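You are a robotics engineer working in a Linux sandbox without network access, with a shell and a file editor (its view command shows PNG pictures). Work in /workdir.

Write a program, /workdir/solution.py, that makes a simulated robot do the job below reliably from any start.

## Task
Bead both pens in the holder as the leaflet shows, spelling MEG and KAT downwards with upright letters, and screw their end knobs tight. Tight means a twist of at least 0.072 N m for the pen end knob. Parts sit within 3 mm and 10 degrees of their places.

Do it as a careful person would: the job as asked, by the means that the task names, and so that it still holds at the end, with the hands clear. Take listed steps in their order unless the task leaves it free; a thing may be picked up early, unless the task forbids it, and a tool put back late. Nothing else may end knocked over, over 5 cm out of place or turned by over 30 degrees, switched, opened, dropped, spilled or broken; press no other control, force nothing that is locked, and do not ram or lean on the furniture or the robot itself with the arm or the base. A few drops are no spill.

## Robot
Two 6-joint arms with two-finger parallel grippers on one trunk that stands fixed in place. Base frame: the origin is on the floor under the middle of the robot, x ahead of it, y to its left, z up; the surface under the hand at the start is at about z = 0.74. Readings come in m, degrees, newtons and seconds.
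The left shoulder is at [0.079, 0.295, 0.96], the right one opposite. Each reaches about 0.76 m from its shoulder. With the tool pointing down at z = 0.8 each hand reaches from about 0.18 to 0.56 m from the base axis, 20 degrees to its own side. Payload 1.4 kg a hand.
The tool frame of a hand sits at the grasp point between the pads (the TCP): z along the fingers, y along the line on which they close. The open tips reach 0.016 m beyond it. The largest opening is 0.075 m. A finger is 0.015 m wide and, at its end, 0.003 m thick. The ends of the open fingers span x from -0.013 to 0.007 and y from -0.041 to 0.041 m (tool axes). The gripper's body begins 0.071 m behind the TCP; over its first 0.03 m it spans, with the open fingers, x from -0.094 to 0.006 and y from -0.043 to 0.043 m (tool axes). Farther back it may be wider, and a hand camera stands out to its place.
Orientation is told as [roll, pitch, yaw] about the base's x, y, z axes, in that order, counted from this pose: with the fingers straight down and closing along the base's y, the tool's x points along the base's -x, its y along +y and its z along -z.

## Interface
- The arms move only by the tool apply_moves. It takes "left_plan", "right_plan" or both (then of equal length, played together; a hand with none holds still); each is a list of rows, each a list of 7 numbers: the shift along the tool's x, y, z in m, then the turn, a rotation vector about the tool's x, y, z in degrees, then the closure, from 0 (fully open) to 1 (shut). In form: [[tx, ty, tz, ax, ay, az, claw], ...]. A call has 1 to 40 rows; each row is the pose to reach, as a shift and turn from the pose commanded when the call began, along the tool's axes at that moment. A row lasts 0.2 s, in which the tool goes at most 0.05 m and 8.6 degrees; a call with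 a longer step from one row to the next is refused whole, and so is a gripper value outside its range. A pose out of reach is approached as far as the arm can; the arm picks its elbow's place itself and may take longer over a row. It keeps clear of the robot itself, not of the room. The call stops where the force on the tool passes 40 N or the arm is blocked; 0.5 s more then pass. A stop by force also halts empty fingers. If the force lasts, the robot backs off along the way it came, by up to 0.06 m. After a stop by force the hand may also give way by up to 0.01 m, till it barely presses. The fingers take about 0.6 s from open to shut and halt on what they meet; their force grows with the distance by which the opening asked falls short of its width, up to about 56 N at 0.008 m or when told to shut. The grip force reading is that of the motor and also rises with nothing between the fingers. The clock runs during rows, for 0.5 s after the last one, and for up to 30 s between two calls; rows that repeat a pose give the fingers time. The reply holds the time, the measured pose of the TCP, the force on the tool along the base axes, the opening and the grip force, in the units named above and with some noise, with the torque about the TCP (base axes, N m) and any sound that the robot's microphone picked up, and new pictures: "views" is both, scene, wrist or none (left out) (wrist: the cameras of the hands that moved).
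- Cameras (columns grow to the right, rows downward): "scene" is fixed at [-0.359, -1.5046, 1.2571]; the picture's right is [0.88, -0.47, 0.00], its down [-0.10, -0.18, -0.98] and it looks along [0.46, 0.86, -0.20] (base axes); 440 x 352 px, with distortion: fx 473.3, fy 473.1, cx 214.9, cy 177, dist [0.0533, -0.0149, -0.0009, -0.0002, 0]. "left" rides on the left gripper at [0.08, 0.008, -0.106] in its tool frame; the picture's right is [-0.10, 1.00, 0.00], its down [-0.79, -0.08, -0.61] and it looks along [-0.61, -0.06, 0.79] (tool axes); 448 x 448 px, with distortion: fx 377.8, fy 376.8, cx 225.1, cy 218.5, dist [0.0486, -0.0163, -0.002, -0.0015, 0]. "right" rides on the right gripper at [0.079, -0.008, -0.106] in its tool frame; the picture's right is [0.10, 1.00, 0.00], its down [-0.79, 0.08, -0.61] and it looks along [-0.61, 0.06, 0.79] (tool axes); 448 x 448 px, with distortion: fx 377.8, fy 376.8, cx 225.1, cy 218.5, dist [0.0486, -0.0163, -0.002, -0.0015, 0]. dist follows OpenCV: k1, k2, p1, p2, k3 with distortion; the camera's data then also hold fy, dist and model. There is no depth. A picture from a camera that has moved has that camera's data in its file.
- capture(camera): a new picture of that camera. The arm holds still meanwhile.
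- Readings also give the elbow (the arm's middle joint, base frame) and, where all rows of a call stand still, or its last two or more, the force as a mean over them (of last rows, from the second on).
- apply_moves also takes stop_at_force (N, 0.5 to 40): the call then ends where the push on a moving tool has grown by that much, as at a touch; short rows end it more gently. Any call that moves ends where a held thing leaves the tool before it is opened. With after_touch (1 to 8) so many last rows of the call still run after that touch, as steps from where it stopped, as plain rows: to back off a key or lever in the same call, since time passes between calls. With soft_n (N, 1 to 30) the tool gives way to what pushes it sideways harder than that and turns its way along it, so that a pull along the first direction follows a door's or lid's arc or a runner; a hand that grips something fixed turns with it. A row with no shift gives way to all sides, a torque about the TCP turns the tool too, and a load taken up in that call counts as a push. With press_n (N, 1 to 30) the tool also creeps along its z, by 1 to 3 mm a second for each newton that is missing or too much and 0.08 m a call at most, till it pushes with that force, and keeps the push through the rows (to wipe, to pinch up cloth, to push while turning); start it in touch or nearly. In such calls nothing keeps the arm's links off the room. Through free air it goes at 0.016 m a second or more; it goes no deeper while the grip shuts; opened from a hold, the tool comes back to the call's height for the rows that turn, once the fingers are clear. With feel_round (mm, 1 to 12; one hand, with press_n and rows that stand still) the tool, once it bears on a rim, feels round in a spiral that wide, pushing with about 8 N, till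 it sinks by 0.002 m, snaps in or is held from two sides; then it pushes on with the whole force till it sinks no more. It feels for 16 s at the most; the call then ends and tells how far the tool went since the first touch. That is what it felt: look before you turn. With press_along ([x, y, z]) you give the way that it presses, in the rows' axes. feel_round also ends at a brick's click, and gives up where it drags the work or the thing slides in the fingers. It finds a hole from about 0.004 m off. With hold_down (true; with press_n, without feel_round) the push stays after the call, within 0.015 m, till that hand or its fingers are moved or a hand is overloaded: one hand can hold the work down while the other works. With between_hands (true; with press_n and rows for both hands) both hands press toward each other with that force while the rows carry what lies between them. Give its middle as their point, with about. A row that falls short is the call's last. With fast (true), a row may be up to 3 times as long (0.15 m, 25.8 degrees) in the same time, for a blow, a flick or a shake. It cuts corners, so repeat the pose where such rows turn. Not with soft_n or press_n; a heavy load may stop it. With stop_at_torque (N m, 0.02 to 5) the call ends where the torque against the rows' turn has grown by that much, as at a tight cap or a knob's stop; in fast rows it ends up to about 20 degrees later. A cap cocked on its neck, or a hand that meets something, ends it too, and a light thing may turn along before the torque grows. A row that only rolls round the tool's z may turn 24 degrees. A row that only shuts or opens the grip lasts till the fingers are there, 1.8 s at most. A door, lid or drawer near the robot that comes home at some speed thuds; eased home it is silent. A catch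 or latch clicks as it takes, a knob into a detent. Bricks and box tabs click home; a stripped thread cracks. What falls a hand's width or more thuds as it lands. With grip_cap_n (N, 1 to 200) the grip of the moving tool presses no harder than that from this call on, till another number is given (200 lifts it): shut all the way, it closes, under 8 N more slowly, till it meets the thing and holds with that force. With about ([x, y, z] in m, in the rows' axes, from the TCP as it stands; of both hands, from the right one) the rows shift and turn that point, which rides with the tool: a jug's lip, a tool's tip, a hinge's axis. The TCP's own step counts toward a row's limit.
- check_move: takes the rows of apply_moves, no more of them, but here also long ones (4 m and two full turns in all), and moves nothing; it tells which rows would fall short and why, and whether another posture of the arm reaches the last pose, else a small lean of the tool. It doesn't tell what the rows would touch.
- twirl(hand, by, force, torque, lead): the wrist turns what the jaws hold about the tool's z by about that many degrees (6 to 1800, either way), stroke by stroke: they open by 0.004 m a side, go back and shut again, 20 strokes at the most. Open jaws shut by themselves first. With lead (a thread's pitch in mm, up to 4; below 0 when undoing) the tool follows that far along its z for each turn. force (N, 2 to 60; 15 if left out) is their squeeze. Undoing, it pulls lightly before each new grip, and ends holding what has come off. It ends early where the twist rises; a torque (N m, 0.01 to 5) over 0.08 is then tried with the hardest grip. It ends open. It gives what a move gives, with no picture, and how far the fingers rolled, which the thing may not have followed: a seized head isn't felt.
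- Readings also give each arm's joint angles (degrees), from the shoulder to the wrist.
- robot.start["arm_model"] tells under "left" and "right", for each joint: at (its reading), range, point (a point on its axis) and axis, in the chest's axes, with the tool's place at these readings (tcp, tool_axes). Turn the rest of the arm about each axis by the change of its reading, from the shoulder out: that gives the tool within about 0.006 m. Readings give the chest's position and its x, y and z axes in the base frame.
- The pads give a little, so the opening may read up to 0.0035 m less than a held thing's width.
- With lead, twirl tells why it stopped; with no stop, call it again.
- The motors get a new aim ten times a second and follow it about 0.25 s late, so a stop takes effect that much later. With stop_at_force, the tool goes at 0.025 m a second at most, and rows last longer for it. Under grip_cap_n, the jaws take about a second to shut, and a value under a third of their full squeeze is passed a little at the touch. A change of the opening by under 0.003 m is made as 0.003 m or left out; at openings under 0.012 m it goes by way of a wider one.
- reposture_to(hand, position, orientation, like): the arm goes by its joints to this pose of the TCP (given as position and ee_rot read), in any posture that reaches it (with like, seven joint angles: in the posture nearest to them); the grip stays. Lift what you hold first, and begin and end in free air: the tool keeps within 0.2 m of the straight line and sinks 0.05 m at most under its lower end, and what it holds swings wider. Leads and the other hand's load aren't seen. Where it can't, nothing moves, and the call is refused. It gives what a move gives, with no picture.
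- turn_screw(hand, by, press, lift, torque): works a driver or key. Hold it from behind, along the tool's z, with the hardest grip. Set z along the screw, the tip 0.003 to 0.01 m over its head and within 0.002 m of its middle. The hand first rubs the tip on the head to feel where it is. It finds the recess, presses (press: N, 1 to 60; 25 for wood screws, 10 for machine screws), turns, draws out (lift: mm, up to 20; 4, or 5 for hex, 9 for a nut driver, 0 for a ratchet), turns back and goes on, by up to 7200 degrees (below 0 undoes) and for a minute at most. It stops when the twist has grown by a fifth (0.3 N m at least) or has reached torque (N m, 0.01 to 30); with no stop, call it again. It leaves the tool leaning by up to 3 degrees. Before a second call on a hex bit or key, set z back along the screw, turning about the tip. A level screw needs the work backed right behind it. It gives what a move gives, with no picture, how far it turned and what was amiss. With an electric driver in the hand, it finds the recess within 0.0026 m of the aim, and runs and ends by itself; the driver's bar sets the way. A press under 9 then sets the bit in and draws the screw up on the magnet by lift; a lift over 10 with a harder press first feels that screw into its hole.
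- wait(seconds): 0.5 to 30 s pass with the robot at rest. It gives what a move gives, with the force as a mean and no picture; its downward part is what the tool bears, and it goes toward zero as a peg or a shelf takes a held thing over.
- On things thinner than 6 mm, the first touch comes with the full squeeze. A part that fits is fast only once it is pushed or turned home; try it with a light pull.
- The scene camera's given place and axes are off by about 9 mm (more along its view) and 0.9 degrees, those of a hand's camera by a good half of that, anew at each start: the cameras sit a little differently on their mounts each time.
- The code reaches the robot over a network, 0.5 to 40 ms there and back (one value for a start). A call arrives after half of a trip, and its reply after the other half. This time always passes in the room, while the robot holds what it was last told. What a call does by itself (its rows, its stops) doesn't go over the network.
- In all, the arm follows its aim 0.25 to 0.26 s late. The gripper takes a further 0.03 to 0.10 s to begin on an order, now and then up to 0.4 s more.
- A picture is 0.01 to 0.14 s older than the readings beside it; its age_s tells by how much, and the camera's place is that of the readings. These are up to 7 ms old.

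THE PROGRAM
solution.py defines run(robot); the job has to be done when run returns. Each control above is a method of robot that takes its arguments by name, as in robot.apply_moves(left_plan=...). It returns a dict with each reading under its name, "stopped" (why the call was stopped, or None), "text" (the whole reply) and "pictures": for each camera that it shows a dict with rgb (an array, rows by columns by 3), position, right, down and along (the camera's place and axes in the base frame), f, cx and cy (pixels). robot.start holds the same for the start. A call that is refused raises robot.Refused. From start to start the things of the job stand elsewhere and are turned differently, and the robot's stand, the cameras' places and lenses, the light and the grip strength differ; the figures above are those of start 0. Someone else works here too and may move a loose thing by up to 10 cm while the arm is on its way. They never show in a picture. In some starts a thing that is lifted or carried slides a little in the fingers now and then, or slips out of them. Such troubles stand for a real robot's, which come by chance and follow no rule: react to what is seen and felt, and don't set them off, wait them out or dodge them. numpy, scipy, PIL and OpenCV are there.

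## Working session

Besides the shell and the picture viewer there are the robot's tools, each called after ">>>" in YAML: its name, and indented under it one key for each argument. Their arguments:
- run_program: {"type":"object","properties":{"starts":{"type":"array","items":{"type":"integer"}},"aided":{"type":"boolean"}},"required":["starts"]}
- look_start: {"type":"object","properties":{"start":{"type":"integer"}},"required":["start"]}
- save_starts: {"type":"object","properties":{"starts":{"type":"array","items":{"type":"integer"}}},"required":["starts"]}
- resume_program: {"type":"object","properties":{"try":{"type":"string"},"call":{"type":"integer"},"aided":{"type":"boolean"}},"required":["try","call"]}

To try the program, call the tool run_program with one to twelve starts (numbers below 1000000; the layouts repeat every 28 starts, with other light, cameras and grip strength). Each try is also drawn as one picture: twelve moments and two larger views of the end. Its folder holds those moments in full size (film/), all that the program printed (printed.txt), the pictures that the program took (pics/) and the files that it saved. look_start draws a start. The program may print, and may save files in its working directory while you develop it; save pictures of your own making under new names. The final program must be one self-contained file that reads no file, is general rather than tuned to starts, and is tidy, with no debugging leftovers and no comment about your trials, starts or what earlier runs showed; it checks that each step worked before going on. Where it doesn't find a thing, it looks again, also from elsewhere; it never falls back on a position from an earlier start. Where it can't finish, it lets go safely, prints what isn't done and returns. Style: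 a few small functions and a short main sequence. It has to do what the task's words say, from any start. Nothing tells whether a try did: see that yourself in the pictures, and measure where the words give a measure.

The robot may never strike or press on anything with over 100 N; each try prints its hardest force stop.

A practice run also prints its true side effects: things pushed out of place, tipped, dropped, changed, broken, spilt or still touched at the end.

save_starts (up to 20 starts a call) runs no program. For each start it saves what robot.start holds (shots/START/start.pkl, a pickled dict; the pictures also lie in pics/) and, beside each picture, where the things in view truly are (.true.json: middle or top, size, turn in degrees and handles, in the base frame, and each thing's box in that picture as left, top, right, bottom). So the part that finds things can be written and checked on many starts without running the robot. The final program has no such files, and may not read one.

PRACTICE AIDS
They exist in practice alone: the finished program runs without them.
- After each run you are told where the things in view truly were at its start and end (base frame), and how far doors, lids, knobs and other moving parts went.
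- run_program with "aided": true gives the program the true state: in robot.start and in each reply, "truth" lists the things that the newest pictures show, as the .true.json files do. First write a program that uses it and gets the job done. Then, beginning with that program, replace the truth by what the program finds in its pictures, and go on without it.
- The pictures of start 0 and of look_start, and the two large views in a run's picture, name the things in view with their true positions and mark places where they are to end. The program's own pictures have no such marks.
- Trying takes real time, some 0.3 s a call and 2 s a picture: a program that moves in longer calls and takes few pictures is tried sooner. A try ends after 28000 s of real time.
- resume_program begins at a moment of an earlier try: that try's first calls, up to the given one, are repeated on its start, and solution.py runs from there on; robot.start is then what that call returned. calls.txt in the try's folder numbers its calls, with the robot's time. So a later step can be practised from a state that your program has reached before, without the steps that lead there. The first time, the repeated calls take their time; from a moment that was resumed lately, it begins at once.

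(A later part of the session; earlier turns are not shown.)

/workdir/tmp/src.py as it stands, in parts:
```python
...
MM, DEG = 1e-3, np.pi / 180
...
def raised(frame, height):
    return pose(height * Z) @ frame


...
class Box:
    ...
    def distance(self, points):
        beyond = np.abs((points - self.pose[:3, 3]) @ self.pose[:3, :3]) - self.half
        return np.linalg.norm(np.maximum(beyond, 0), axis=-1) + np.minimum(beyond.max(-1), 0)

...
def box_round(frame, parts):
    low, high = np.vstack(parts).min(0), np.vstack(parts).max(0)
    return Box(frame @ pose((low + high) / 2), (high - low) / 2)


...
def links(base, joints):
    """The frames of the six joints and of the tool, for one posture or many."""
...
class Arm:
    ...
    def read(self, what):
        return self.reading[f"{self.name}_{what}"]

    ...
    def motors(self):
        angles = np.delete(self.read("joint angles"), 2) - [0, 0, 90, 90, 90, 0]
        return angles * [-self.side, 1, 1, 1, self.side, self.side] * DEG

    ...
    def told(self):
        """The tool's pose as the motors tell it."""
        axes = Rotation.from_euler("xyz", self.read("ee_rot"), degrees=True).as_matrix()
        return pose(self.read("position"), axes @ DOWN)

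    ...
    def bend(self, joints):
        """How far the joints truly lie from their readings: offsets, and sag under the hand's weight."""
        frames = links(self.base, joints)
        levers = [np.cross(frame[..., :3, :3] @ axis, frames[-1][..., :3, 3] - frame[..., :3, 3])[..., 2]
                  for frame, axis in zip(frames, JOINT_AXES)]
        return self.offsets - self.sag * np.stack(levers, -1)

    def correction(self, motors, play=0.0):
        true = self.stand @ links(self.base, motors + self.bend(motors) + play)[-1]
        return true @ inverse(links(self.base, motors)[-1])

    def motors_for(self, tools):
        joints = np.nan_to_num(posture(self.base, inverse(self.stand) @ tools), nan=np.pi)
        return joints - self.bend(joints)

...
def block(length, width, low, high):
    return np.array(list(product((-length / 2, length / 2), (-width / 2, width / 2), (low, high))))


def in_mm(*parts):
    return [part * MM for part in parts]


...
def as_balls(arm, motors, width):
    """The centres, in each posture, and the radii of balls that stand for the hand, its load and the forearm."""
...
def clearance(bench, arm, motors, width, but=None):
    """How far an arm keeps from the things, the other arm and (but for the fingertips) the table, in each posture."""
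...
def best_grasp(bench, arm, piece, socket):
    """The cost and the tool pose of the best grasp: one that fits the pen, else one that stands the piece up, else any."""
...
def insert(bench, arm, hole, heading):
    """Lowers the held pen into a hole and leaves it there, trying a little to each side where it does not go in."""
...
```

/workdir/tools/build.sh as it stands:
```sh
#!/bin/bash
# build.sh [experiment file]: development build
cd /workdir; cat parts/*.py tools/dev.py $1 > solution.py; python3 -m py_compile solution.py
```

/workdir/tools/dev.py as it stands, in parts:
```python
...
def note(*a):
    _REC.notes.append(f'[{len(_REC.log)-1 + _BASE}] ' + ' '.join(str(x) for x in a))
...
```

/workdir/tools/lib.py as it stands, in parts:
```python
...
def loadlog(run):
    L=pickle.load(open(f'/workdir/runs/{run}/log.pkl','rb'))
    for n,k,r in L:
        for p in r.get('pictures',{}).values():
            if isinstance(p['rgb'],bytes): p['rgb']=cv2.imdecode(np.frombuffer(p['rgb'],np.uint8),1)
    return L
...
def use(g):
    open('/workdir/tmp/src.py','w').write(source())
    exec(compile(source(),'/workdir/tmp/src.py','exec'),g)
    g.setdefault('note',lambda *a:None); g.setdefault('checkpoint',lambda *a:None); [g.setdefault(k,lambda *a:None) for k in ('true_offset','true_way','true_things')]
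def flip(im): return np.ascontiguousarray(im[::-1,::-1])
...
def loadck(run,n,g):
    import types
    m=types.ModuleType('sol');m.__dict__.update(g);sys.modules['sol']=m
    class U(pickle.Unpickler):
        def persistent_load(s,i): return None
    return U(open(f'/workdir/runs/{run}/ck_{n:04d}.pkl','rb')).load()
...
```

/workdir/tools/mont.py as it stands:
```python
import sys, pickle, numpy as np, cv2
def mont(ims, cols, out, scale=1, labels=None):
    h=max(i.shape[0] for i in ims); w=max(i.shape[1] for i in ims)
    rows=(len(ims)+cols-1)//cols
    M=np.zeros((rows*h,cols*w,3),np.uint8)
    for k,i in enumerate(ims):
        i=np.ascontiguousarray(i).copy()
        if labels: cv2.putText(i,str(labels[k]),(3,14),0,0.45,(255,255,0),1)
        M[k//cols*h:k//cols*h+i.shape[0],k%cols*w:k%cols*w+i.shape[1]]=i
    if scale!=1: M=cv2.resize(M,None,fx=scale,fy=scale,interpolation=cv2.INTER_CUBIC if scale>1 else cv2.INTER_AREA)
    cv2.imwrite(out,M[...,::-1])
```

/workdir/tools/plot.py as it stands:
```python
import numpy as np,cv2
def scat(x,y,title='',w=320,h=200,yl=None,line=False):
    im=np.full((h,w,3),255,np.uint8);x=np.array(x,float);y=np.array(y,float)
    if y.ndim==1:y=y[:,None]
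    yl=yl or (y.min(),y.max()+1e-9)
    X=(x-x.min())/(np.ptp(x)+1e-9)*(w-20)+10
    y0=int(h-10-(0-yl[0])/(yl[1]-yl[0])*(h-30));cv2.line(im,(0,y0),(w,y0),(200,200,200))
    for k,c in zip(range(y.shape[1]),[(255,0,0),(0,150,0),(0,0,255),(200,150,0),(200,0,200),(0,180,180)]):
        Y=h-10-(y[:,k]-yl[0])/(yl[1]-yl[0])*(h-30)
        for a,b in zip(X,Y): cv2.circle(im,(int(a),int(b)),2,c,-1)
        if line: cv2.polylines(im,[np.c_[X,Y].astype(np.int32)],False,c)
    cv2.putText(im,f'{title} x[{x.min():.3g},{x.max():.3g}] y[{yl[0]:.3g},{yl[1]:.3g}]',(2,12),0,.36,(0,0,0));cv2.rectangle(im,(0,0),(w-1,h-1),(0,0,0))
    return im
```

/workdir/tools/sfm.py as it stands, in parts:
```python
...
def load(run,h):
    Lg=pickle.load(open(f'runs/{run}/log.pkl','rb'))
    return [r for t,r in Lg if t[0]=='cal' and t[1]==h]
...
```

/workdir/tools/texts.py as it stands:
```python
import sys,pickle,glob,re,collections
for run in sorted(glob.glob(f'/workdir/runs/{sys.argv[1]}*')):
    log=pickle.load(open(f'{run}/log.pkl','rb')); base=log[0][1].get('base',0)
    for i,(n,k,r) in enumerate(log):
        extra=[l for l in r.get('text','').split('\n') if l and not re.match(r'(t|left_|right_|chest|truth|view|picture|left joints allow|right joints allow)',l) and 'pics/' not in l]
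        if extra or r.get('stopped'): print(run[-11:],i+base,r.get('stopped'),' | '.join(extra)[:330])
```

View /workdir/runs/024_start34/film.png

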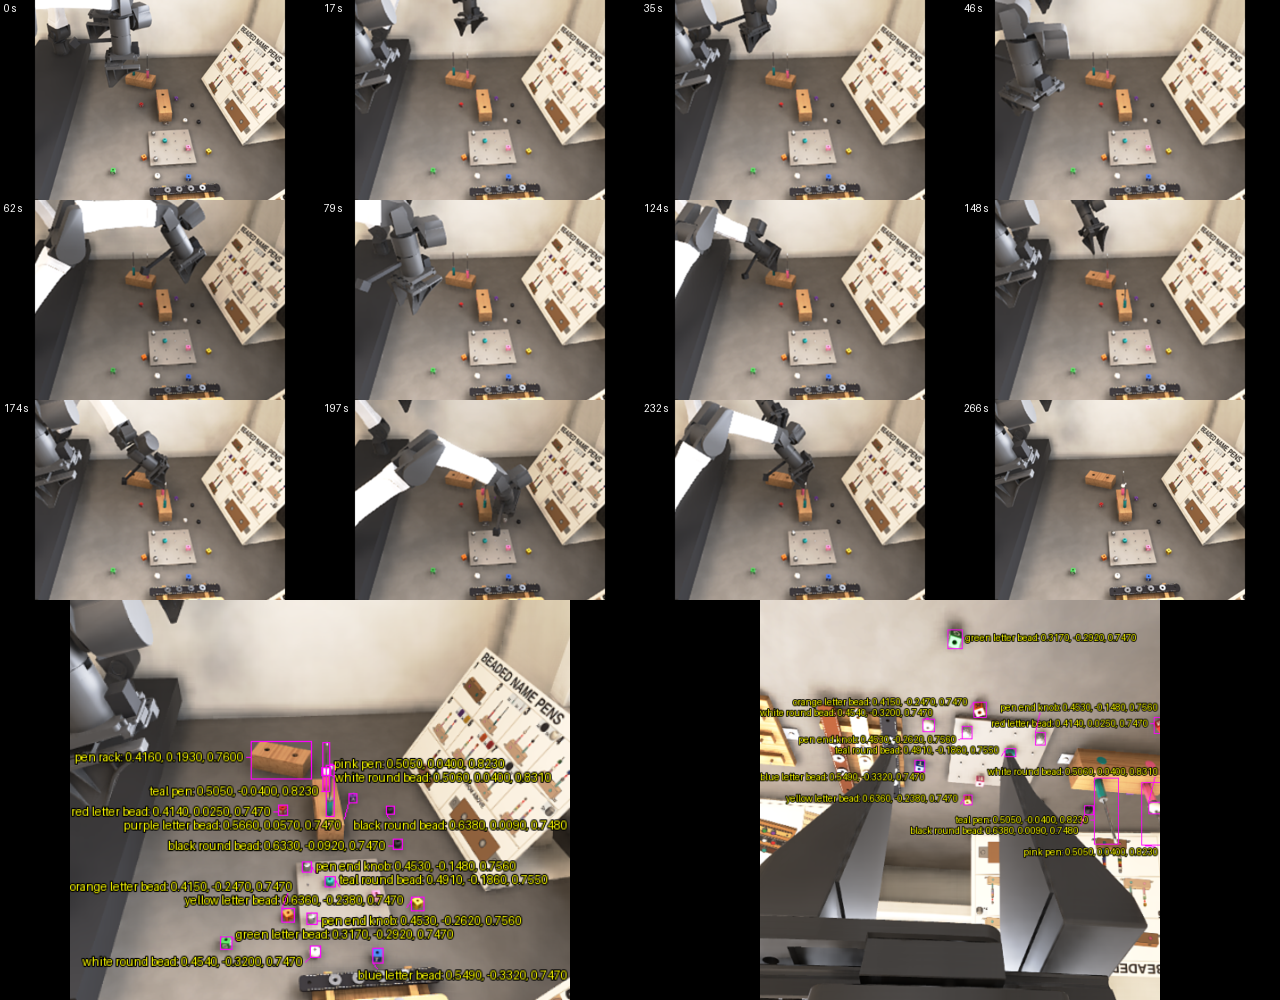

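```bash
cd /workdir && cat > tools/t51.py <<'EOF'
import sys; sys.path.insert(0,'/workdir/tools')
from lib import *
use(globals())
run='024_start34'
log=pickle.load(open(f'/workdir/runs/{run}/log.pkl','rb'))
b,n=loadck(run,155,globals())
a=b.left
for c in range(157,166):
    for x in b.arms:x.reading=log[c][2]
    cen,rad=as_balls(a,a.motors,.028)
    pen=b.pens['pink']
    d=box_round(pen.pose, in_mm(block(17, 17, 0, 165))).distance(cen)-rad
    print(c,a.tool[:3,3],a.told[:3,3],(a.motors/DEG).round(1),'clear',clearance(b,a,a.motors[None],.028),d.min().round(3),d.argmin(),a.read('force'))
print(np.round(log[164][1]['left_plan'],3))
shots,piece,seen=loadck(run,163,globals())
a.reading=log[163][2]
cost,tool=best_grasp(b,a,seen,b.sockets['teal'])
print(tool[:3,3],(a.motors_for(tool)/DEG).round(1),(a.motors_for(raised(tool,.016))/DEG).round(1))
print((a.bend(a.motors_for(tool))/DEG).round(2))
print(a.correction(a.motors_for(tool))@links(a.base,a.motors_for(tool))[-1])
EOF
python3 tools/t51.py
```

```text
157 [0.2001 0.297  1.0621] [0.2051 0.2976 1.0657] [ -0.7 -28.6  14.9  -3.1   1.3   5.7] clear [0.1117] 0.385 56 [0.7, 0.2, -0.4]
158 [0.6174 0.0307 0.7923] [0.6191 0.0291 0.8017] [-21.   72.2 -53.2 -52.  -26.5 -33.3] clear [0.0298] 0.046 0 [-10.7, 4.1, 0.8]
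159 [0.6175 0.0307 0.7929] [0.6192 0.0291 0.8023] [-21.   72.2 -53.3 -52.  -26.5 -33.3] clear [0.0301] 0.046 0 [-10.9, 3.4, 0.5]
160 [0.6076 0.0027 0.7952] [ 0.6124 -0.0029  0.8067] [-31.7  79.7 -70.6 -41.6  19.6  34.6] clear [0.0153] 0.016 12 [-5.1, 4.2, 1.3]
161 [0.6035 0.005  0.7883] [ 0.6084 -0.0007  0.7994] [-31.7  79.7 -69.4 -41.6  19.6  34.7] clear [0.0151] 0.015 14 [-32.8, 20.0, -4.1]
162 [0.6103 0.0122 0.8064] [0.6129 0.0082 0.8176] [-26.7  65.8 -44.1 -60.1  -5.4  -3.8] clear [0.0226] 0.023 14 [-2.8, 1.7, 1.7]
163 [0.6102 0.0122 0.8065] [0.6128 0.0082 0.8177] [-26.7  65.8 -44.1 -60.1  -5.4  -3.8] clear [0.0226] 0.023 14 [0.0, 0.3, 1.2]
164 [0.6371 0.0011 0.7904] [ 0.6392 -0.0022  0.802 ] [-25.4  81.3 -70.5 -50.6 -12.3 -14.5] clear [0.0245] 0.048 10 [-4.8, 2.9, 16.3]
165 [0.2487 0.2896 1.0784] [0.2536 0.2899 1.0815] [ -3.3 -15.7   3.4  -2.4   1.6   4.6] clear [0.1194] 0.358 55 [1.7, 1.0, 3.2]
[[-0.014 -0.001 -0.011  3.549  1.173  4.984  0.627]
 [-0.019 -0.002 -0.02   6.852  1.87   9.385  0.627]
 [-0.004 -0.     0.009  6.852  1.864  9.385  0.627]
 [ 0.014  0.001  0.037  6.853  1.857  9.385  0.627]]
[0.6212 0.0071 0.7526] [-21.8  77.3 -52.3 -61.8 -30.6 -32.4] [-21.8  75.7 -52.7 -59.7 -30.6 -32.4]
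[-0.08  0.97  0.07  2.36 -1.24 -5.3 ]
[[-0.2461  0.9376  0.2456  0.6211]
 [ 0.6631  0.3477 -0.6629  0.0071]
 [-0.7069 -0.0003 -0.7073  0.7525]
 [ 0.      0.      0.      1.    ]]
```

```bash
cd /workdir && cat > tmp/e1.py <<'EOF'
def experiment(robot):
    rows=[[-0.014,-0.001,-0.011,3.549,1.173,4.984,0.627],[-0.019,-0.002,-0.02,6.852,1.87,9.385,0.627],[-0.004,0,0.009,6.852,1.864,9.385,0.627],[0.014,0.001,0.037,6.853,1.857,9.385,0.627]]
    r=robot.apply_moves(left_plan=rows,views='both')
    for k in range(3):
        note(r['left_position'],r['left_joint angles'],r['left_force'],r['left_moment'],[(t['name'],t['centre']) for t in r['truth'] if 'black round' in t['name']])
        r=robot.apply_moves(left_plan=[[0,0,0,0,0,0,.627]]*5,views='wrist')
EOF
tools/build.sh tmp/e1.py
```

```text
(no output)
```

>>> resume_program:
  try: "024_start34"
  call: 163
  aided: true

```text
start 34: the program ran to its end; ended at 264 s after 4 calls; force stops 1, the hardest at 40 N; side effects: none; picture: runs/025_start34/film.png
truly, at the start (base frame, m): pink pen middle [0.449, 0.179, 0.823], turned -113.0 degrees; white round bead middle [0.582, -0.081, 0.747], turned -157.0 degrees; green letter bead middle [0.317, -0.292, 0.747], turned -11.0 degrees; yellow letter bead middle [0.636, -0.238, 0.747], turned -154.0 degrees; red letter bead middle [0.414, 0.025, 0.747], turned -38.0 degrees; white round bead middle [0.454, -0.32, 0.747], turned 68.0 degrees; teal pen middle [0.386, 0.209, 0.823], turned -113.0 degrees; black round bead middle [0.627, 0.008, 0.747], turned -135.0 degrees; blue letter bead middle [0.549, -0.332, 0.747], turned 78.0 degrees; purple letter bead middle [0.566, 0.057, 0.747], turned 99.0 degrees; orange letter bead middle [0.415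, -0.247, 0.747], turned -62.0 degrees; black round bead middle [0.633, -0.092, 0.747], turned 143.0 degrees; pen end knob middle [0.453, -0.148, 0.756], turned 90.0 degrees; pen end knob middle [0.453, -0.262, 0.756], turned 90.0 degrees; teal round bead middle [0.491, -0.186, 0.755], turned 90.0 degrees; bead peg board middle [0.51, -0.205, 0.746], turned -90.0 degrees
truly, at the end (base frame, m): pink pen middle [0.505, 0.04, 0.823], turned -90.0 degrees; white round bead middle [0.506, 0.04, 0.831], turned 140.0 degrees; green letter bead middle [0.317, -0.292, 0.747], turned -11.0 degrees; yellow letter bead middle [0.636, -0.238, 0.747], turned -154.0 degrees; red letter bead middle [0.414, 0.025, 0.747], turned -38.0 degrees; white round bead middle [0.454, -0.32, 0.747], turned 68.0 degrees; teal pen middle [0.505, -0.04, 0.823], turned -150.0 degrees; black round bead middle [0.632, 0.002, 0.747], turned -141.0 degrees; blue letter bead middle [0.549, -0.332, 0.747], turned 78.0 degrees; purple letter bead middle [0.566, 0.057, 0.747], turned 99.0 degrees; orange letter bead middle [0.415, -0.247, 0.747], turned -62.0 degrees; black round bead middle [0.633, -0.092, 0.747], turned 143.0 degrees; pen end knob middle [0.453, -0.148, 0.756], turned 90.0 degrees; pen end knob middle [0.453, -0.262, 0.756], turned 90.0 degrees; pen leaflet middle [0.831, 0.007, 0.873], turned -83.0 degrees; teal round bead middle [0.491, -0.186, 0.755], turned 90.0 degrees
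real 9 s; pictures 6
```

```bash
cd /workdir && cat runs/025_start34/notes.txt; ls runs/025_start34/pics | head -20; python3 tools/texts.py 025; python3 - <<'EOF'
import sys; sys.path.insert(0,'/workdir/tools')
from lib import *
L=loadlog('025_start34')
ims=[]
for n,k,r in L:
    for c,p in r.get('pictures',{}).items():
        if c!='right': ims.append(cv2.resize(p['rgb'] if c=='scene' else flip(p['rgb']),(448,448)))
cv2.imwrite('tmp/a.png',np.hstack(ims[:4])[...,::-1])
EOF
```

```text
[1] [0.6342, -0.0027, 0.8017] [25.5, 80.9, 0.0, 20.0, 40.4, 77.3, -14.1] [-6.4, 3.5, 20.5] [0.41, 0.12, 0.18] [('black round bead', [0.632, 0.002, 0.747]), ('black round bead', [0.633, -0.092, 0.747])]
[2] [0.6206, 0.0031, 0.7721] [25.5, 82.4, 0.0, 21.9, 41.2, 77.0, -14.1] [-31.1, 14.9, 1.0] [-0.01, -0.05, 0.01] [('black round bead', [0.632, 0.002, 0.747]), ('black round bead', [0.633, -0.092, 0.747])]
[3] [0.6183, 0.0042, 0.7675] [25.5, 82.7, 0.0, 22.0, 41.5, 76.9, -14.1] [5.1, -2.9, -0.7] [0.05, 0.03, -0.01] [('black round bead', [0.632, 0.002, 0.747]), ('black round bead', [0.633, -0.092, 0.747])]
193_left.json
193_left.png
194_left.json
194_left.png
194_scene.json
194_scene.png
195_left.json
195_left.png
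196_left.json
196_left.png
197_left.json
197_left.png
025_start34 3 stopped in row 1 (left hand): the force on the tool passed its limit at 40 N (the readings are from after the stop); the commanded pose is now the measured one stops so far: 1, the hardest at 40 N | stopped in row 1 (left hand): the force on the tool passed its limit at 40 N (the readings are from after the stop); the commanded pose is now the measured one
025_start34 4 None stops so far: 1, the hardest at 40 N
```

View /workdir/tmp/a.png

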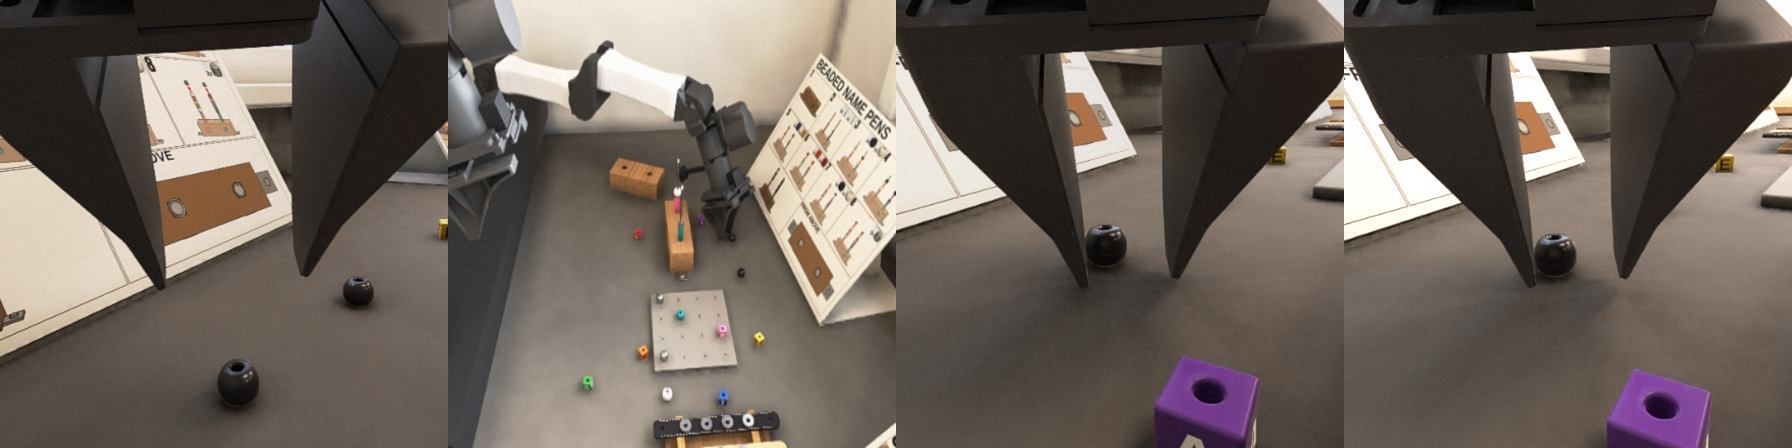

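```bash
cd /workdir && python3 - <<'EOF'
import pickle,numpy as np
for s in (28,36,35,34):
    log=pickle.load(open(f'runs/024_start{s}/log.pkl','rb'))
    t=np.array([r['t'] for n,k,r in log]);rows=np.array([len(k.get('left_plan',k.get('right_plan',[]))) for n,k,r in log])
    extra=np.diff(t)-rows[1:]*.2-.5
    print(s,len(log),t[-1],'rows',rows.sum()*.2,'extra',extra.sum(),'big',np.sort(extra)[::-1][:12].round(1),'n>1',(extra>1).sum(),extra[(extra>1)&(extra<10)].sum())
EOF
nproc; for s in 28; do echo "=== $s"; grep -v "checkpoint\|  grasp\|\] piece\|rod \[\|\] hold\|\] lower\| way " runs/024_start$s/notes.txt | cut -c1-200 | grep -v "^ \|^Trace\|^$" | sed -n '11,200p'; done
```

```text
28 1097 1835.3 rows 1021.2 extra 266.0999999999999 big [25.1 18.4 17.7 17.4 15.3 14.7  1.7  1.5  1.5  1.5  1.4  1.4] n>1 51 55.59999999999999
36 1465 1993.5 rows 1018.8000000000001 extra 242.7 big [23.5 16.5  1.6  1.6  1.4  1.3  1.3  1.3  1.3  1.3  1.3  1.3] n>1 60 65.10000000000025
35 436 674.8 rows 341.40000000000003 extra 115.89999999999995 big [23.4 17.6 17.3 15.3  1.5  1.3  1.3  1.1  1.   1.   1.   0.8] n>1 10 7.200000000000049
34 167 266.2 rows 140.0 extra 43.19999999999998 big [24.   1.1  0.9  0.9  0.8  0.7  0.7  0.7  0.6  0.6  0.5  0.5] n>1 2 1.0999999999999885
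2
=== 28
[64] STEP the teal pen into the holder
[70] examine pen teal [ 0.   0.4 -0.9] 1.33 true (array([-3., -3.,  0.]), 'yaw', -96.0, 114, 'tilt', 2, 2)
[72] pick teal [-0.5  0.4 -4.4] 1.35 1.33
[84] sits teal teal [ 0.  -0.  -0.3] 1.37 true (array([-3., -2., -1.]), 'yaw', -90.0, 0, 'tilt', 1, 0)
[84] STEP the pink pen into the holder
[91] examine pen pink [ 1.   0.6 -2.4] 1.33 true (array([-5., -4.,  1.]), 'yaw', -97.0, 114, 'tilt', 0, 0)
[93] pick pink [0.1 0.5 0.4] 1.31 1.33
[121] sits pink pink [-0.  -0.5 -0.4] 1.31 true (array([-3., -3., -1.]), 'yaw', -90.0, 0, 'tilt', 2, 0)
[121] STEP the white bead onto the pink pen
[128] examine white -> knob [0.715  0.1009 0.75  ] [ 5.2 -4.7  1.9] up 0.0 0.6 true (array([-212., -149.,    6.]), 'yaw', 90.0, 83, 'tilt', 0, 90)
[134] examine white -> knob [ 0.3913 -0.1876  0.7445] [ 1.7 -2.6 -2.9] up 0.0 0.99 true (array([112.,  26.,  11.]), 'yaw', 90.0, -169, 'tilt', 0, 90)
[141] examine white -> knob [ 0.554  -0.3166  0.7615] [-4.8  3.4  8.9] up 0.0 1.1 true (array([-51., 155.,  -6.]), 'yaw', 90.0, 15, 'tilt', 0, 90)
[147] examine white -> orange [ 0.5911 -0.3646  0.7518] [-5.2 -0.9  0.5] up -1.0 0.83 true (array([-184.,  141.,   -5.]), 'yaw', 67.0, -22, 'tilt', 0, 180)
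[154] examine black -> black [0.5041 0.1434 0.7439] [ 3.  -0.8 -2.3] up 1.0 0.72 true (array([-7., -2.,  3.]), 'yaw', -140.0, 17, 'tilt', 0, 0)
[160] examine black -> black [0.4538 0.0788 0.7449] [ 2.1 -1.6 -1.4] up 1.0 1.32 true (array([-7., -2.,  2.]), 'yaw', 81.0, 12, 'tilt', 0, 0)
[166] examine knob -> knob [ 0.4947 -0.0453  0.7553] [-0.6 -2.7 -0.2] up 1.0 0.47 true (array([ 8., -3.,  1.]), 'yaw', 90.0, 3, 'tilt', 0, 0)
[172] examine knob -> knob [ 0.4969 -0.1572  0.753 ] [ 0.8  2.2 -1.3] up 1.0 0.54 true (array([ 6., -5.,  3.]), 'yaw', 90.0, -3, 'tilt', 0, 0)
[179] examine knob -> knob [ 0.5553 -0.4297  0.7448] [ 1.4 -3.3 -2.7] up 0.0 1.13 true (array([-52., 268.,  11.]), 'yaw', 90.0, 103, 'tilt', 0, 90)
[242] block [0.06 0.13 0.04] [0.4849 0.2654 0.7798] [0.0, np.float64(1.23), np.float64(1.46), np.float64(0.22)]
[242] block [0.152 0.152 0.006] [ 0.567  -0.1014  0.7457] [0.0, np.float64(1.33), np.float64(0.74), np.float64(0.56)]
[242] pen orange [0.4524 0.274  0.7466] [ 0.0205 -0.0189  0.9996] 0.24
[242] pen orange [0.5193 0.26   0.7471] [0.0058 0.0012 1.    ] 0.2
[248] examine white -> white [0.6824 0.1893 0.7478] [-1.7  1.1  0.3] up 1.0 1.73 true (array([-3., -4., -1.]), 'yaw', 165.0, 7, 'tilt', 0, 0)
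[250] pick white [ 0.7  0.6 -1. ] 1.43 1.73
[275] sits white grey [ 0.2 -1.3  1. ] 1.83 true (array([-2., -3.,  0.]), 'yaw', -144.0, 0, 'tilt', 1, 0)
[275] STEP the black bead onto the teal pen
[283] examine black -> black [0.5041 0.1436 0.7437] [ 3.2 -0.4 -3.2] up 1.0 0.73 true (array([-7., -3.,  3.]), 'yaw', -140.0, 17, 'tilt', 0, 0)
[285] pick black [ 0.1 -0.9  1.1] 1.01 0.73
[305] sits black black [-0.1 -0.1 -0.9] 1.19 true (array([-3., -2.,  0.]), 'yaw', -138.0, 0, 'tilt', 1, 0)
[305] STEP the green bead onto the pink pen
[313] examine green -> green [ 0.7027 -0.1956  0.7457] [-0.7 -0.1 -0.2] up 1.0 1.5 true (array([-7., -3.,  1.]), 'yaw', -121.0, 59, 'tilt', 0, 0)
[315] pick green [-0.  -0.3  0.5] 1.29 1.5
[327] set down green [ 0.3296 -0.1275  0.747 ] 0.1 h/t/r/slant [ 0. 40.  0.  4.]
[338] examine green -> green [ 0.3311 -0.1301  0.7441] [ 2.5 -2.2 -3.5] up 1.0 1.73 true (array([-7.,  0.,  3.]), 'yaw', -58.0, 32, 'tilt', 0, 0)
[340] pick green [1.  0.4 0.5] 1.73 1.73
[367] sits green green [0.4 1.7 1. ] 1.23 true (array([-2., -3.,  0.]), 'yaw', 0.0, 0, 'tilt', 1, 0)
[367] STEP the blue bead onto the teal pen
[375] examine blue -> blue [ 0.7062 -0.0903  0.7456] [ 0.1  0.6 -1.5] up 1.0 1.53 true (array([-6., -4.,  1.]), 'yaw', 81.0, 80, 'tilt', 0, 0)
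[377] pick blue [ 0.3 -0.6  0.9] 1.29 1.53
[389] set down blue [ 0.3296 -0.1275  0.747 ] 0.2 h/t/r/slant [ 0. 40.  0.  4.]
[400] examine blue -> blue [ 0.3357 -0.1282  0.7437] [ 6.7 -0.3 -5. ] up 1.0 1.71 true (array([-8.,  1.,  3.]), 'yaw', 123.0, 33, 'tilt', 0, 0)
[402] pick blue [0.7 0.1 0.5] 1.71 1.71
[441] sits blue blue [ 0.3  1.8 -0.5] 1.81 true (array([-3., -1.,  0.]), 'yaw', 180.0, 0, 'tilt', 1, 0)
[441] STEP the yellow bead onto the pink pen
[449] examine yellow -> yellow [ 0.4575 -0.1039  0.7443] [ 2.8 -1.9 -2.2] up 1.0 1.94 true (array([-8., -1.,  3.]), 'yaw', 19.0, 19, 'tilt', 0, 0)
[451] pick yellow [-1.3 -0.5  0.5] 1.81 1.94
[483] sits yellow yellow [0.5 1.5 1.2] 1.57 true (array([-1., -3.,  0.]), 'yaw', 90.0, 0, 'tilt', 1, 0)
[483] STEP the purple bead onto the teal pen
[491] examine purple -> purple [ 0.3943 -0.0611  0.7439] [ 3.3 -2.5 -3.1] up 1.0 1.87 true (array([-7.,  0.,  3.]), 'yaw', -94.0, -4, 'tilt', 0, 0)
[493] pick purple [0.2 0.4 0.5] 1.66 1.87
[531] sits purple purple [ 0.1  1.2 -0.9] 1.83 true (array([-4., -1.,  0.]), 'yaw', -90.0, 0, 'tilt', 1, 0)
[531] STEP the red bead onto the pink pen
[539] examine red -> red [0.3857 0.0826 0.7439] [ 3.1 -1.9 -2.6] up 1.0 1.81 true (array([-8., -1.,  3.]), 'yaw', -138.0, 43, 'tilt', 0, 0)
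[541] pick red [0.2 0.1 0.1] 1.67 1.81
[577] sits red red [0.4 2.1 0.5] 1.57 true (array([-1., -3.,  0.]), 'yaw', -89.0, 0, 'tilt', 2, 0)
[577] STEP the orange bead onto the teal pen
[585] examine orange -> orange [ 0.4147 -0.2236  0.7446] [ 2.1 -1.9 -0.3] up 1.0 1.86 true (array([-8., -0.,  2.]), 'yaw', 67.0, -22, 'tilt', 0, 0)
[587] pick orange [0.2 0.  0.9] 1.78 1.86
[608] sits orange orange [ 0.5  3.6 -0.2] 1.83 true (array([-3., -0.,  0.]), 'yaw', 90.0, 0, 'tilt', 2, 0)
[608] STEP the white bead onto the pink pen
[616] examine white -> knob [ 0.3915 -0.1873  0.7445] [ 2.  -2.1 -2.9] up 0.0 0.91 true (array([112.,  25.,  12.]), 'yaw', 90.0, -170, 'tilt', 0, 90)
[623] examine white -> knob [ 0.5621 -0.4273  0.7405] [ 6.7  1.5 -6.8] up 0.0 1.17 true (array([-59., 265.,  15.]), 'yaw', 90.0, 106, 'tilt', 0, 90)
[630] examine black -> black [0.4539 0.0793 0.745 ] [ 1.4 -0.8 -0.8] up 1.0 1.28 true (array([-7., -2.,  2.]), 'yaw', 81.0, -2, 'tilt', 0, 0)
[636] examine knob -> knob [ 0.5083 -0.0434  0.7532] [ 3.1 -1.2 -1.5] up 0.0 0.73 true (array([-5., -5.,  3.]), 'yaw', 90.0, 142, 'tilt', 0, 90)
[642] examine knob -> knob [ 0.5078 -0.1581  0.7553] [-0.4  0.4  1.4] up 1.0 1.1 true (array([-5., -4.,  1.]), 'yaw', 90.0, -14, 'tilt', 0, 0)
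[705] block [0.06 0.13 0.04] [0.4849 0.2645 0.7798] [0.0, np.float64(1.28), np.float64(1.36), np.float64(0.23)]
[705] block [0.152 0.152 0.006] [ 0.5671 -0.1015  0.7457] [0.0, np.float64(1.4), np.float64(0.8), np.float64(0.61)]
[705] pen orange [0.4529 0.2733 0.7485] [ 0.0253 -0.0056  0.9997] 0.24
[705] pen orange [0.5182 0.2602 0.7431] [0.0217 0.0024 0.9998] 0.19
[711] examine white -> knob [ 0.3908 -0.1852  0.7464] [0.1 0.  0.3] up 1.0 0.82 true (array([112.,  23.,  10.]), 'yaw', 90.0, -2, 'tilt', 0, 0)
[717] examine black -> black [0.4541 0.0788 0.7448] [ 2.5 -1.  -2.2] up 1.0 1.34 true (array([-7., -2.,  2.]), 'yaw', 81.0, -2, 'tilt', 0, 0)
[723] examine knob -> knob [ 0.5074 -0.0447  0.7553] [ 0.9 -0.8 -0.8] up 1.0 0.96 true (array([-4., -3.,  1.]), 'yaw', 90.0, 20, 'tilt', 0, 0)
[729] examine knob -> knob [ 0.4972 -0.1574  0.7527] [ 0.8  1.9 -2. ] up 1.0 0.52 true (array([ 6., -5.,  3.]), 'yaw', 90.0, -2, 'tilt', 0, 0)
[729] TROUBLE no white piece was found within reach
[732] sits white orange [-0.   0.5 -0.7] 0.77 true (array([ -2.,  -3., -56.]), 'yaw', -144.0, 0, 'tilt', 2, 0)
[732] NOT SEATED
[739] examine black -> black [0.4539 0.0789 0.7448] [-0.2  0.1  0. ] up 1.0 1.29 true (array([-7., -2.,  2.]), 'yaw', 81.0, 9, 'tilt', 0, 0)
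[745] examine knob -> knob [ 0.5077 -0.0446  0.7553] [0.3 0.2 0.1] up 1.0 0.94 true (array([-5., -3.,  1.]), 'yaw', 90.0, 9, 'tilt', 0, 0)
[751] examine knob -> knob [ 0.4974 -0.1576  0.7526] [ 0.2 -0.2 -0.1] up 1.0 0.53 true (array([ 6., -4.,  3.]), 'yaw', 90.0, -4, 'tilt', 0, 0)
[757] examine knob -> knob [ 0.3907 -0.1847  0.7472] [-0.1  0.6  0.8] up 1.0 0.77 true (array([112.,  23.,   9.]), 'yaw', 90.0, -6, 'tilt', 0, 0)
[820] block [0.06 0.13 0.04] [0.485  0.2637 0.7799] [0.0, np.float64(1.23), np.float64(1.75), np.float64(0.59)]
[820] block [0.152 0.152 0.006] [ 0.5671 -0.1011  0.7456] [0.0, np.float64(1.34), np.float64(0.77), np.float64(0.81)]
[820] pen yellow [0.4509 0.2669 0.7479] [-0.0178  0.0108  0.9998] 0.35
[820] pen orange [0.5201 0.26   0.7458] [-0.0178 -0.0184  0.9997] 0.23
[826] examine white -> knob [ 0.3906 -0.1848  0.7467] [ 1.4 -0.2 -0.8] up 1.0 0.78 true (array([112.,  23.,   9.]), 'yaw', 90.0, 2, 'tilt', 0, 0)
[833] examine white -> knob [ 0.5636 -0.4281  0.7396] [ 7.1 -2.8 -6.9] up 0.0 1.17 true (array([-61., 266.,  16.]), 'yaw', 90.0, 98, 'tilt', 0, 90)
[840] examine black -> black [0.4548 0.0787 0.7442] [ 3.8 -1.  -3.3] up 1.0 1.32 true (array([-8., -2.,  3.]), 'yaw', 81.0, 8, 'tilt', 0, 0)
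[846] examine knob -> knob [ 0.5089 -0.0457  0.7497] [ 3.3 -1.8 -3.5] up 1.0 0.61 true (array([-6., -2.,  6.]), 'yaw', 90.0, -4, 'tilt', 0, 0)
[852] examine knob -> knob [ 0.5079 -0.1584  0.7554] [ 1.7 -0.1 -0.5] up 1.0 1.14 true (array([-5., -4.,  1.]), 'yaw', 90.0, -22, 'tilt', 0, 0)
[852] TROUBLE no white piece was found within reach
[855] sits white orange [ 0.1 -1.8  0.4] 0.72 true (array([ -2.,  -3., -56.]), 'yaw', -144.0, 0, 'tilt', 2, 0)
[855] NOT SEATED
[862] examine black -> black [0.4539 0.0788 0.745 ] [-0.9  0.   0.8] up 1.0 1.3 true (array([-7., -2.,  2.]), 'yaw', 81.0, 12, 'tilt', 0, 0)
[868] examine knob -> knob [ 0.5078 -0.0447  0.7552] [-1.1  1.   5.5] up 1.0 0.94 true (array([-5., -3.,  1.]), 'yaw', 90.0, 10, 'tilt', 0, 0)
[874] examine knob -> knob [ 0.5082 -0.1586  0.7552] [ 0.3 -0.2 -0.2] up 1.0 1.06 true (array([-5., -3.,  1.]), 'yaw', 90.0, -15, 'tilt', 0, 0)
[880] examine knob -> knob [ 0.3909 -0.1856  0.7466] [ 0.4 -0.9 -0.1] up 1.0 0.77 true (array([112.,  24.,   9.]), 'yaw', 90.0, -2, 'tilt', 0, 0)
[943] block [0.06 0.13 0.04] [0.4848 0.2652 0.7796] [0.0, np.float64(1.2), np.float64(1.47), np.float64(0.5)]
[943] block [0.152 0.152 0.006] [ 0.5668 -0.1013  0.7458] [0.0, np.float64(1.33), np.float64(0.79), np.float64(0.52)]
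[943] pen orange [0.4516 0.2737 0.7467] [ 0.0242 -0.0206  0.9995] 0.22
[943] pen orange [0.5192 0.2595 0.747 ] [0.0072 0.0025 1.    ] 0.21
[949] examine white -> knob [ 0.3916 -0.1877  0.7443] [ 2.1 -3.4 -3.1] up 0.0 0.93 true (array([111.,  26.,  12.]), 'yaw', 90.0, -170, 'tilt', 0, 90)
[956] examine white -> knob [ 0.5641 -0.4283  0.7396] [ 5.6 -0.  -4.4] up 0.0 1.16 true (array([-61., 266.,  16.]), 'yaw', 90.0, 96, 'tilt', 0, 90)
[963] examine black -> black [0.454  0.0789 0.7447] [ 2.  -0.7 -1.4] up 1.0 1.28 true (array([-7., -2.,  2.]), 'yaw', 81.0, 8, 'tilt', 0, 0)
[970] examine knob -> knob [ 0.4931 -0.0441  0.7551] [-1.8 -4.1 -1.2] up 1.0 0.44 true (array([10., -4.,  1.]), 'yaw', 90.0, -3, 'tilt', 0, 0)
[976] examine knob -> knob [ 0.4966 -0.1583  0.753 ] [ 0.7  1.4 -2.4] up 1.0 0.42 true (array([ 6., -4.,  3.]), 'yaw', 90.0, 2, 'tilt', 0, 0)
[976] TROUBLE no white piece was found within reach
[979] sits white orange [ 0.   1.3 -0.6] 0.7 true (array([ -2.,  -3., -56.]), 'yaw', -144.0, 0, 'tilt', 2, 0)
[979] NOT SEATED
[986] examine black -> black [0.4543 0.0789 0.7446] [ 0.3  0.  -0.1] up 1.0 1.29 true (array([-7., -2.,  2.]), 'yaw', 81.0, 3, 'tilt', 0, 0)
[992] examine knob -> knob [ 0.4939 -0.0461  0.7559] [ 0.8 -2.   0.8] up 1.0 0.48 true (array([ 9., -2.,  0.]), 'yaw', 90.0, -1, 'tilt', 0, 0)
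[998] examine knob -> knob [ 0.4969 -0.1567  0.7531] [0.3 1.6 0.1] up 1.0 0.53 true (array([ 6., -5.,  3.]), 'yaw', 90.0, -2, 'tilt', 0, 0)
[1005] examine knob -> knob [ 0.3902 -0.1851  0.7468] [-1.4  2.6  2.4] up 1.0 0.81 true (array([113.,  23.,   9.]), 'yaw', 90.0, 19, 'tilt', 0, 0)
[1068] block [0.06 0.13 0.04] [0.4851 0.2651 0.7796] [0.0, np.float64(1.21), np.float64(1.35), np.float64(0.21)]
[1068] block [0.152 0.152 0.006] [ 0.5672 -0.1014  0.7456] [0.0, np.float64(1.42), np.float64(0.83), np.float64(0.67)]
[1068] pen orange [0.4522 0.2729 0.7487] [ 0.0331 -0.0141  0.9994] 0.23
[1068] pen orange [0.5173 0.26   0.7432] [0.0385 0.0139 0.9992] 0.2
[1074] examine white -> knob [ 0.3916 -0.1878  0.7443] [ 0.9 -2.9 -1.7] up 0.0 0.96 true (array([111.,  26.,  12.]), 'yaw', 90.0, -169, 'tilt', 0, 90)
[1080] examine black -> black [0.4541 0.0788 0.7447] [ 2.3 -1.2 -1.9] up 1.0 1.31 true (array([-7., -2.,  2.]), 'yaw', 81.0, 9, 'tilt', 0, 0)
[1086] examine knob -> knob [ 0.508  -0.0451  0.7548] [ 1.  -1.2 -0.2] up 1.0 0.91 true (array([-5., -3.,  1.]), 'yaw', 90.0, 7, 'tilt', 0, 0)
[1092] examine knob -> knob [ 0.5077 -0.1602  0.7524] [ 2.  -2.3  0.2] up 0.0 0.76 true (array([-5., -2.,  4.]), 'yaw', 90.0, -96, 'tilt', 0, 90)
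[1092] TROUBLE no white piece was found within reach
[1095] sits white orange [-0.1  4.7 -0.4] 0.85 true (array([ -2.,  -3., -56.]), 'yaw', -144.0, 0, 'tilt', 2, 0)
[1095] NOT SEATED
[1095] GIVING UP Traceback (most recent call last):
sol.Trouble: the white piece is not in its place
```

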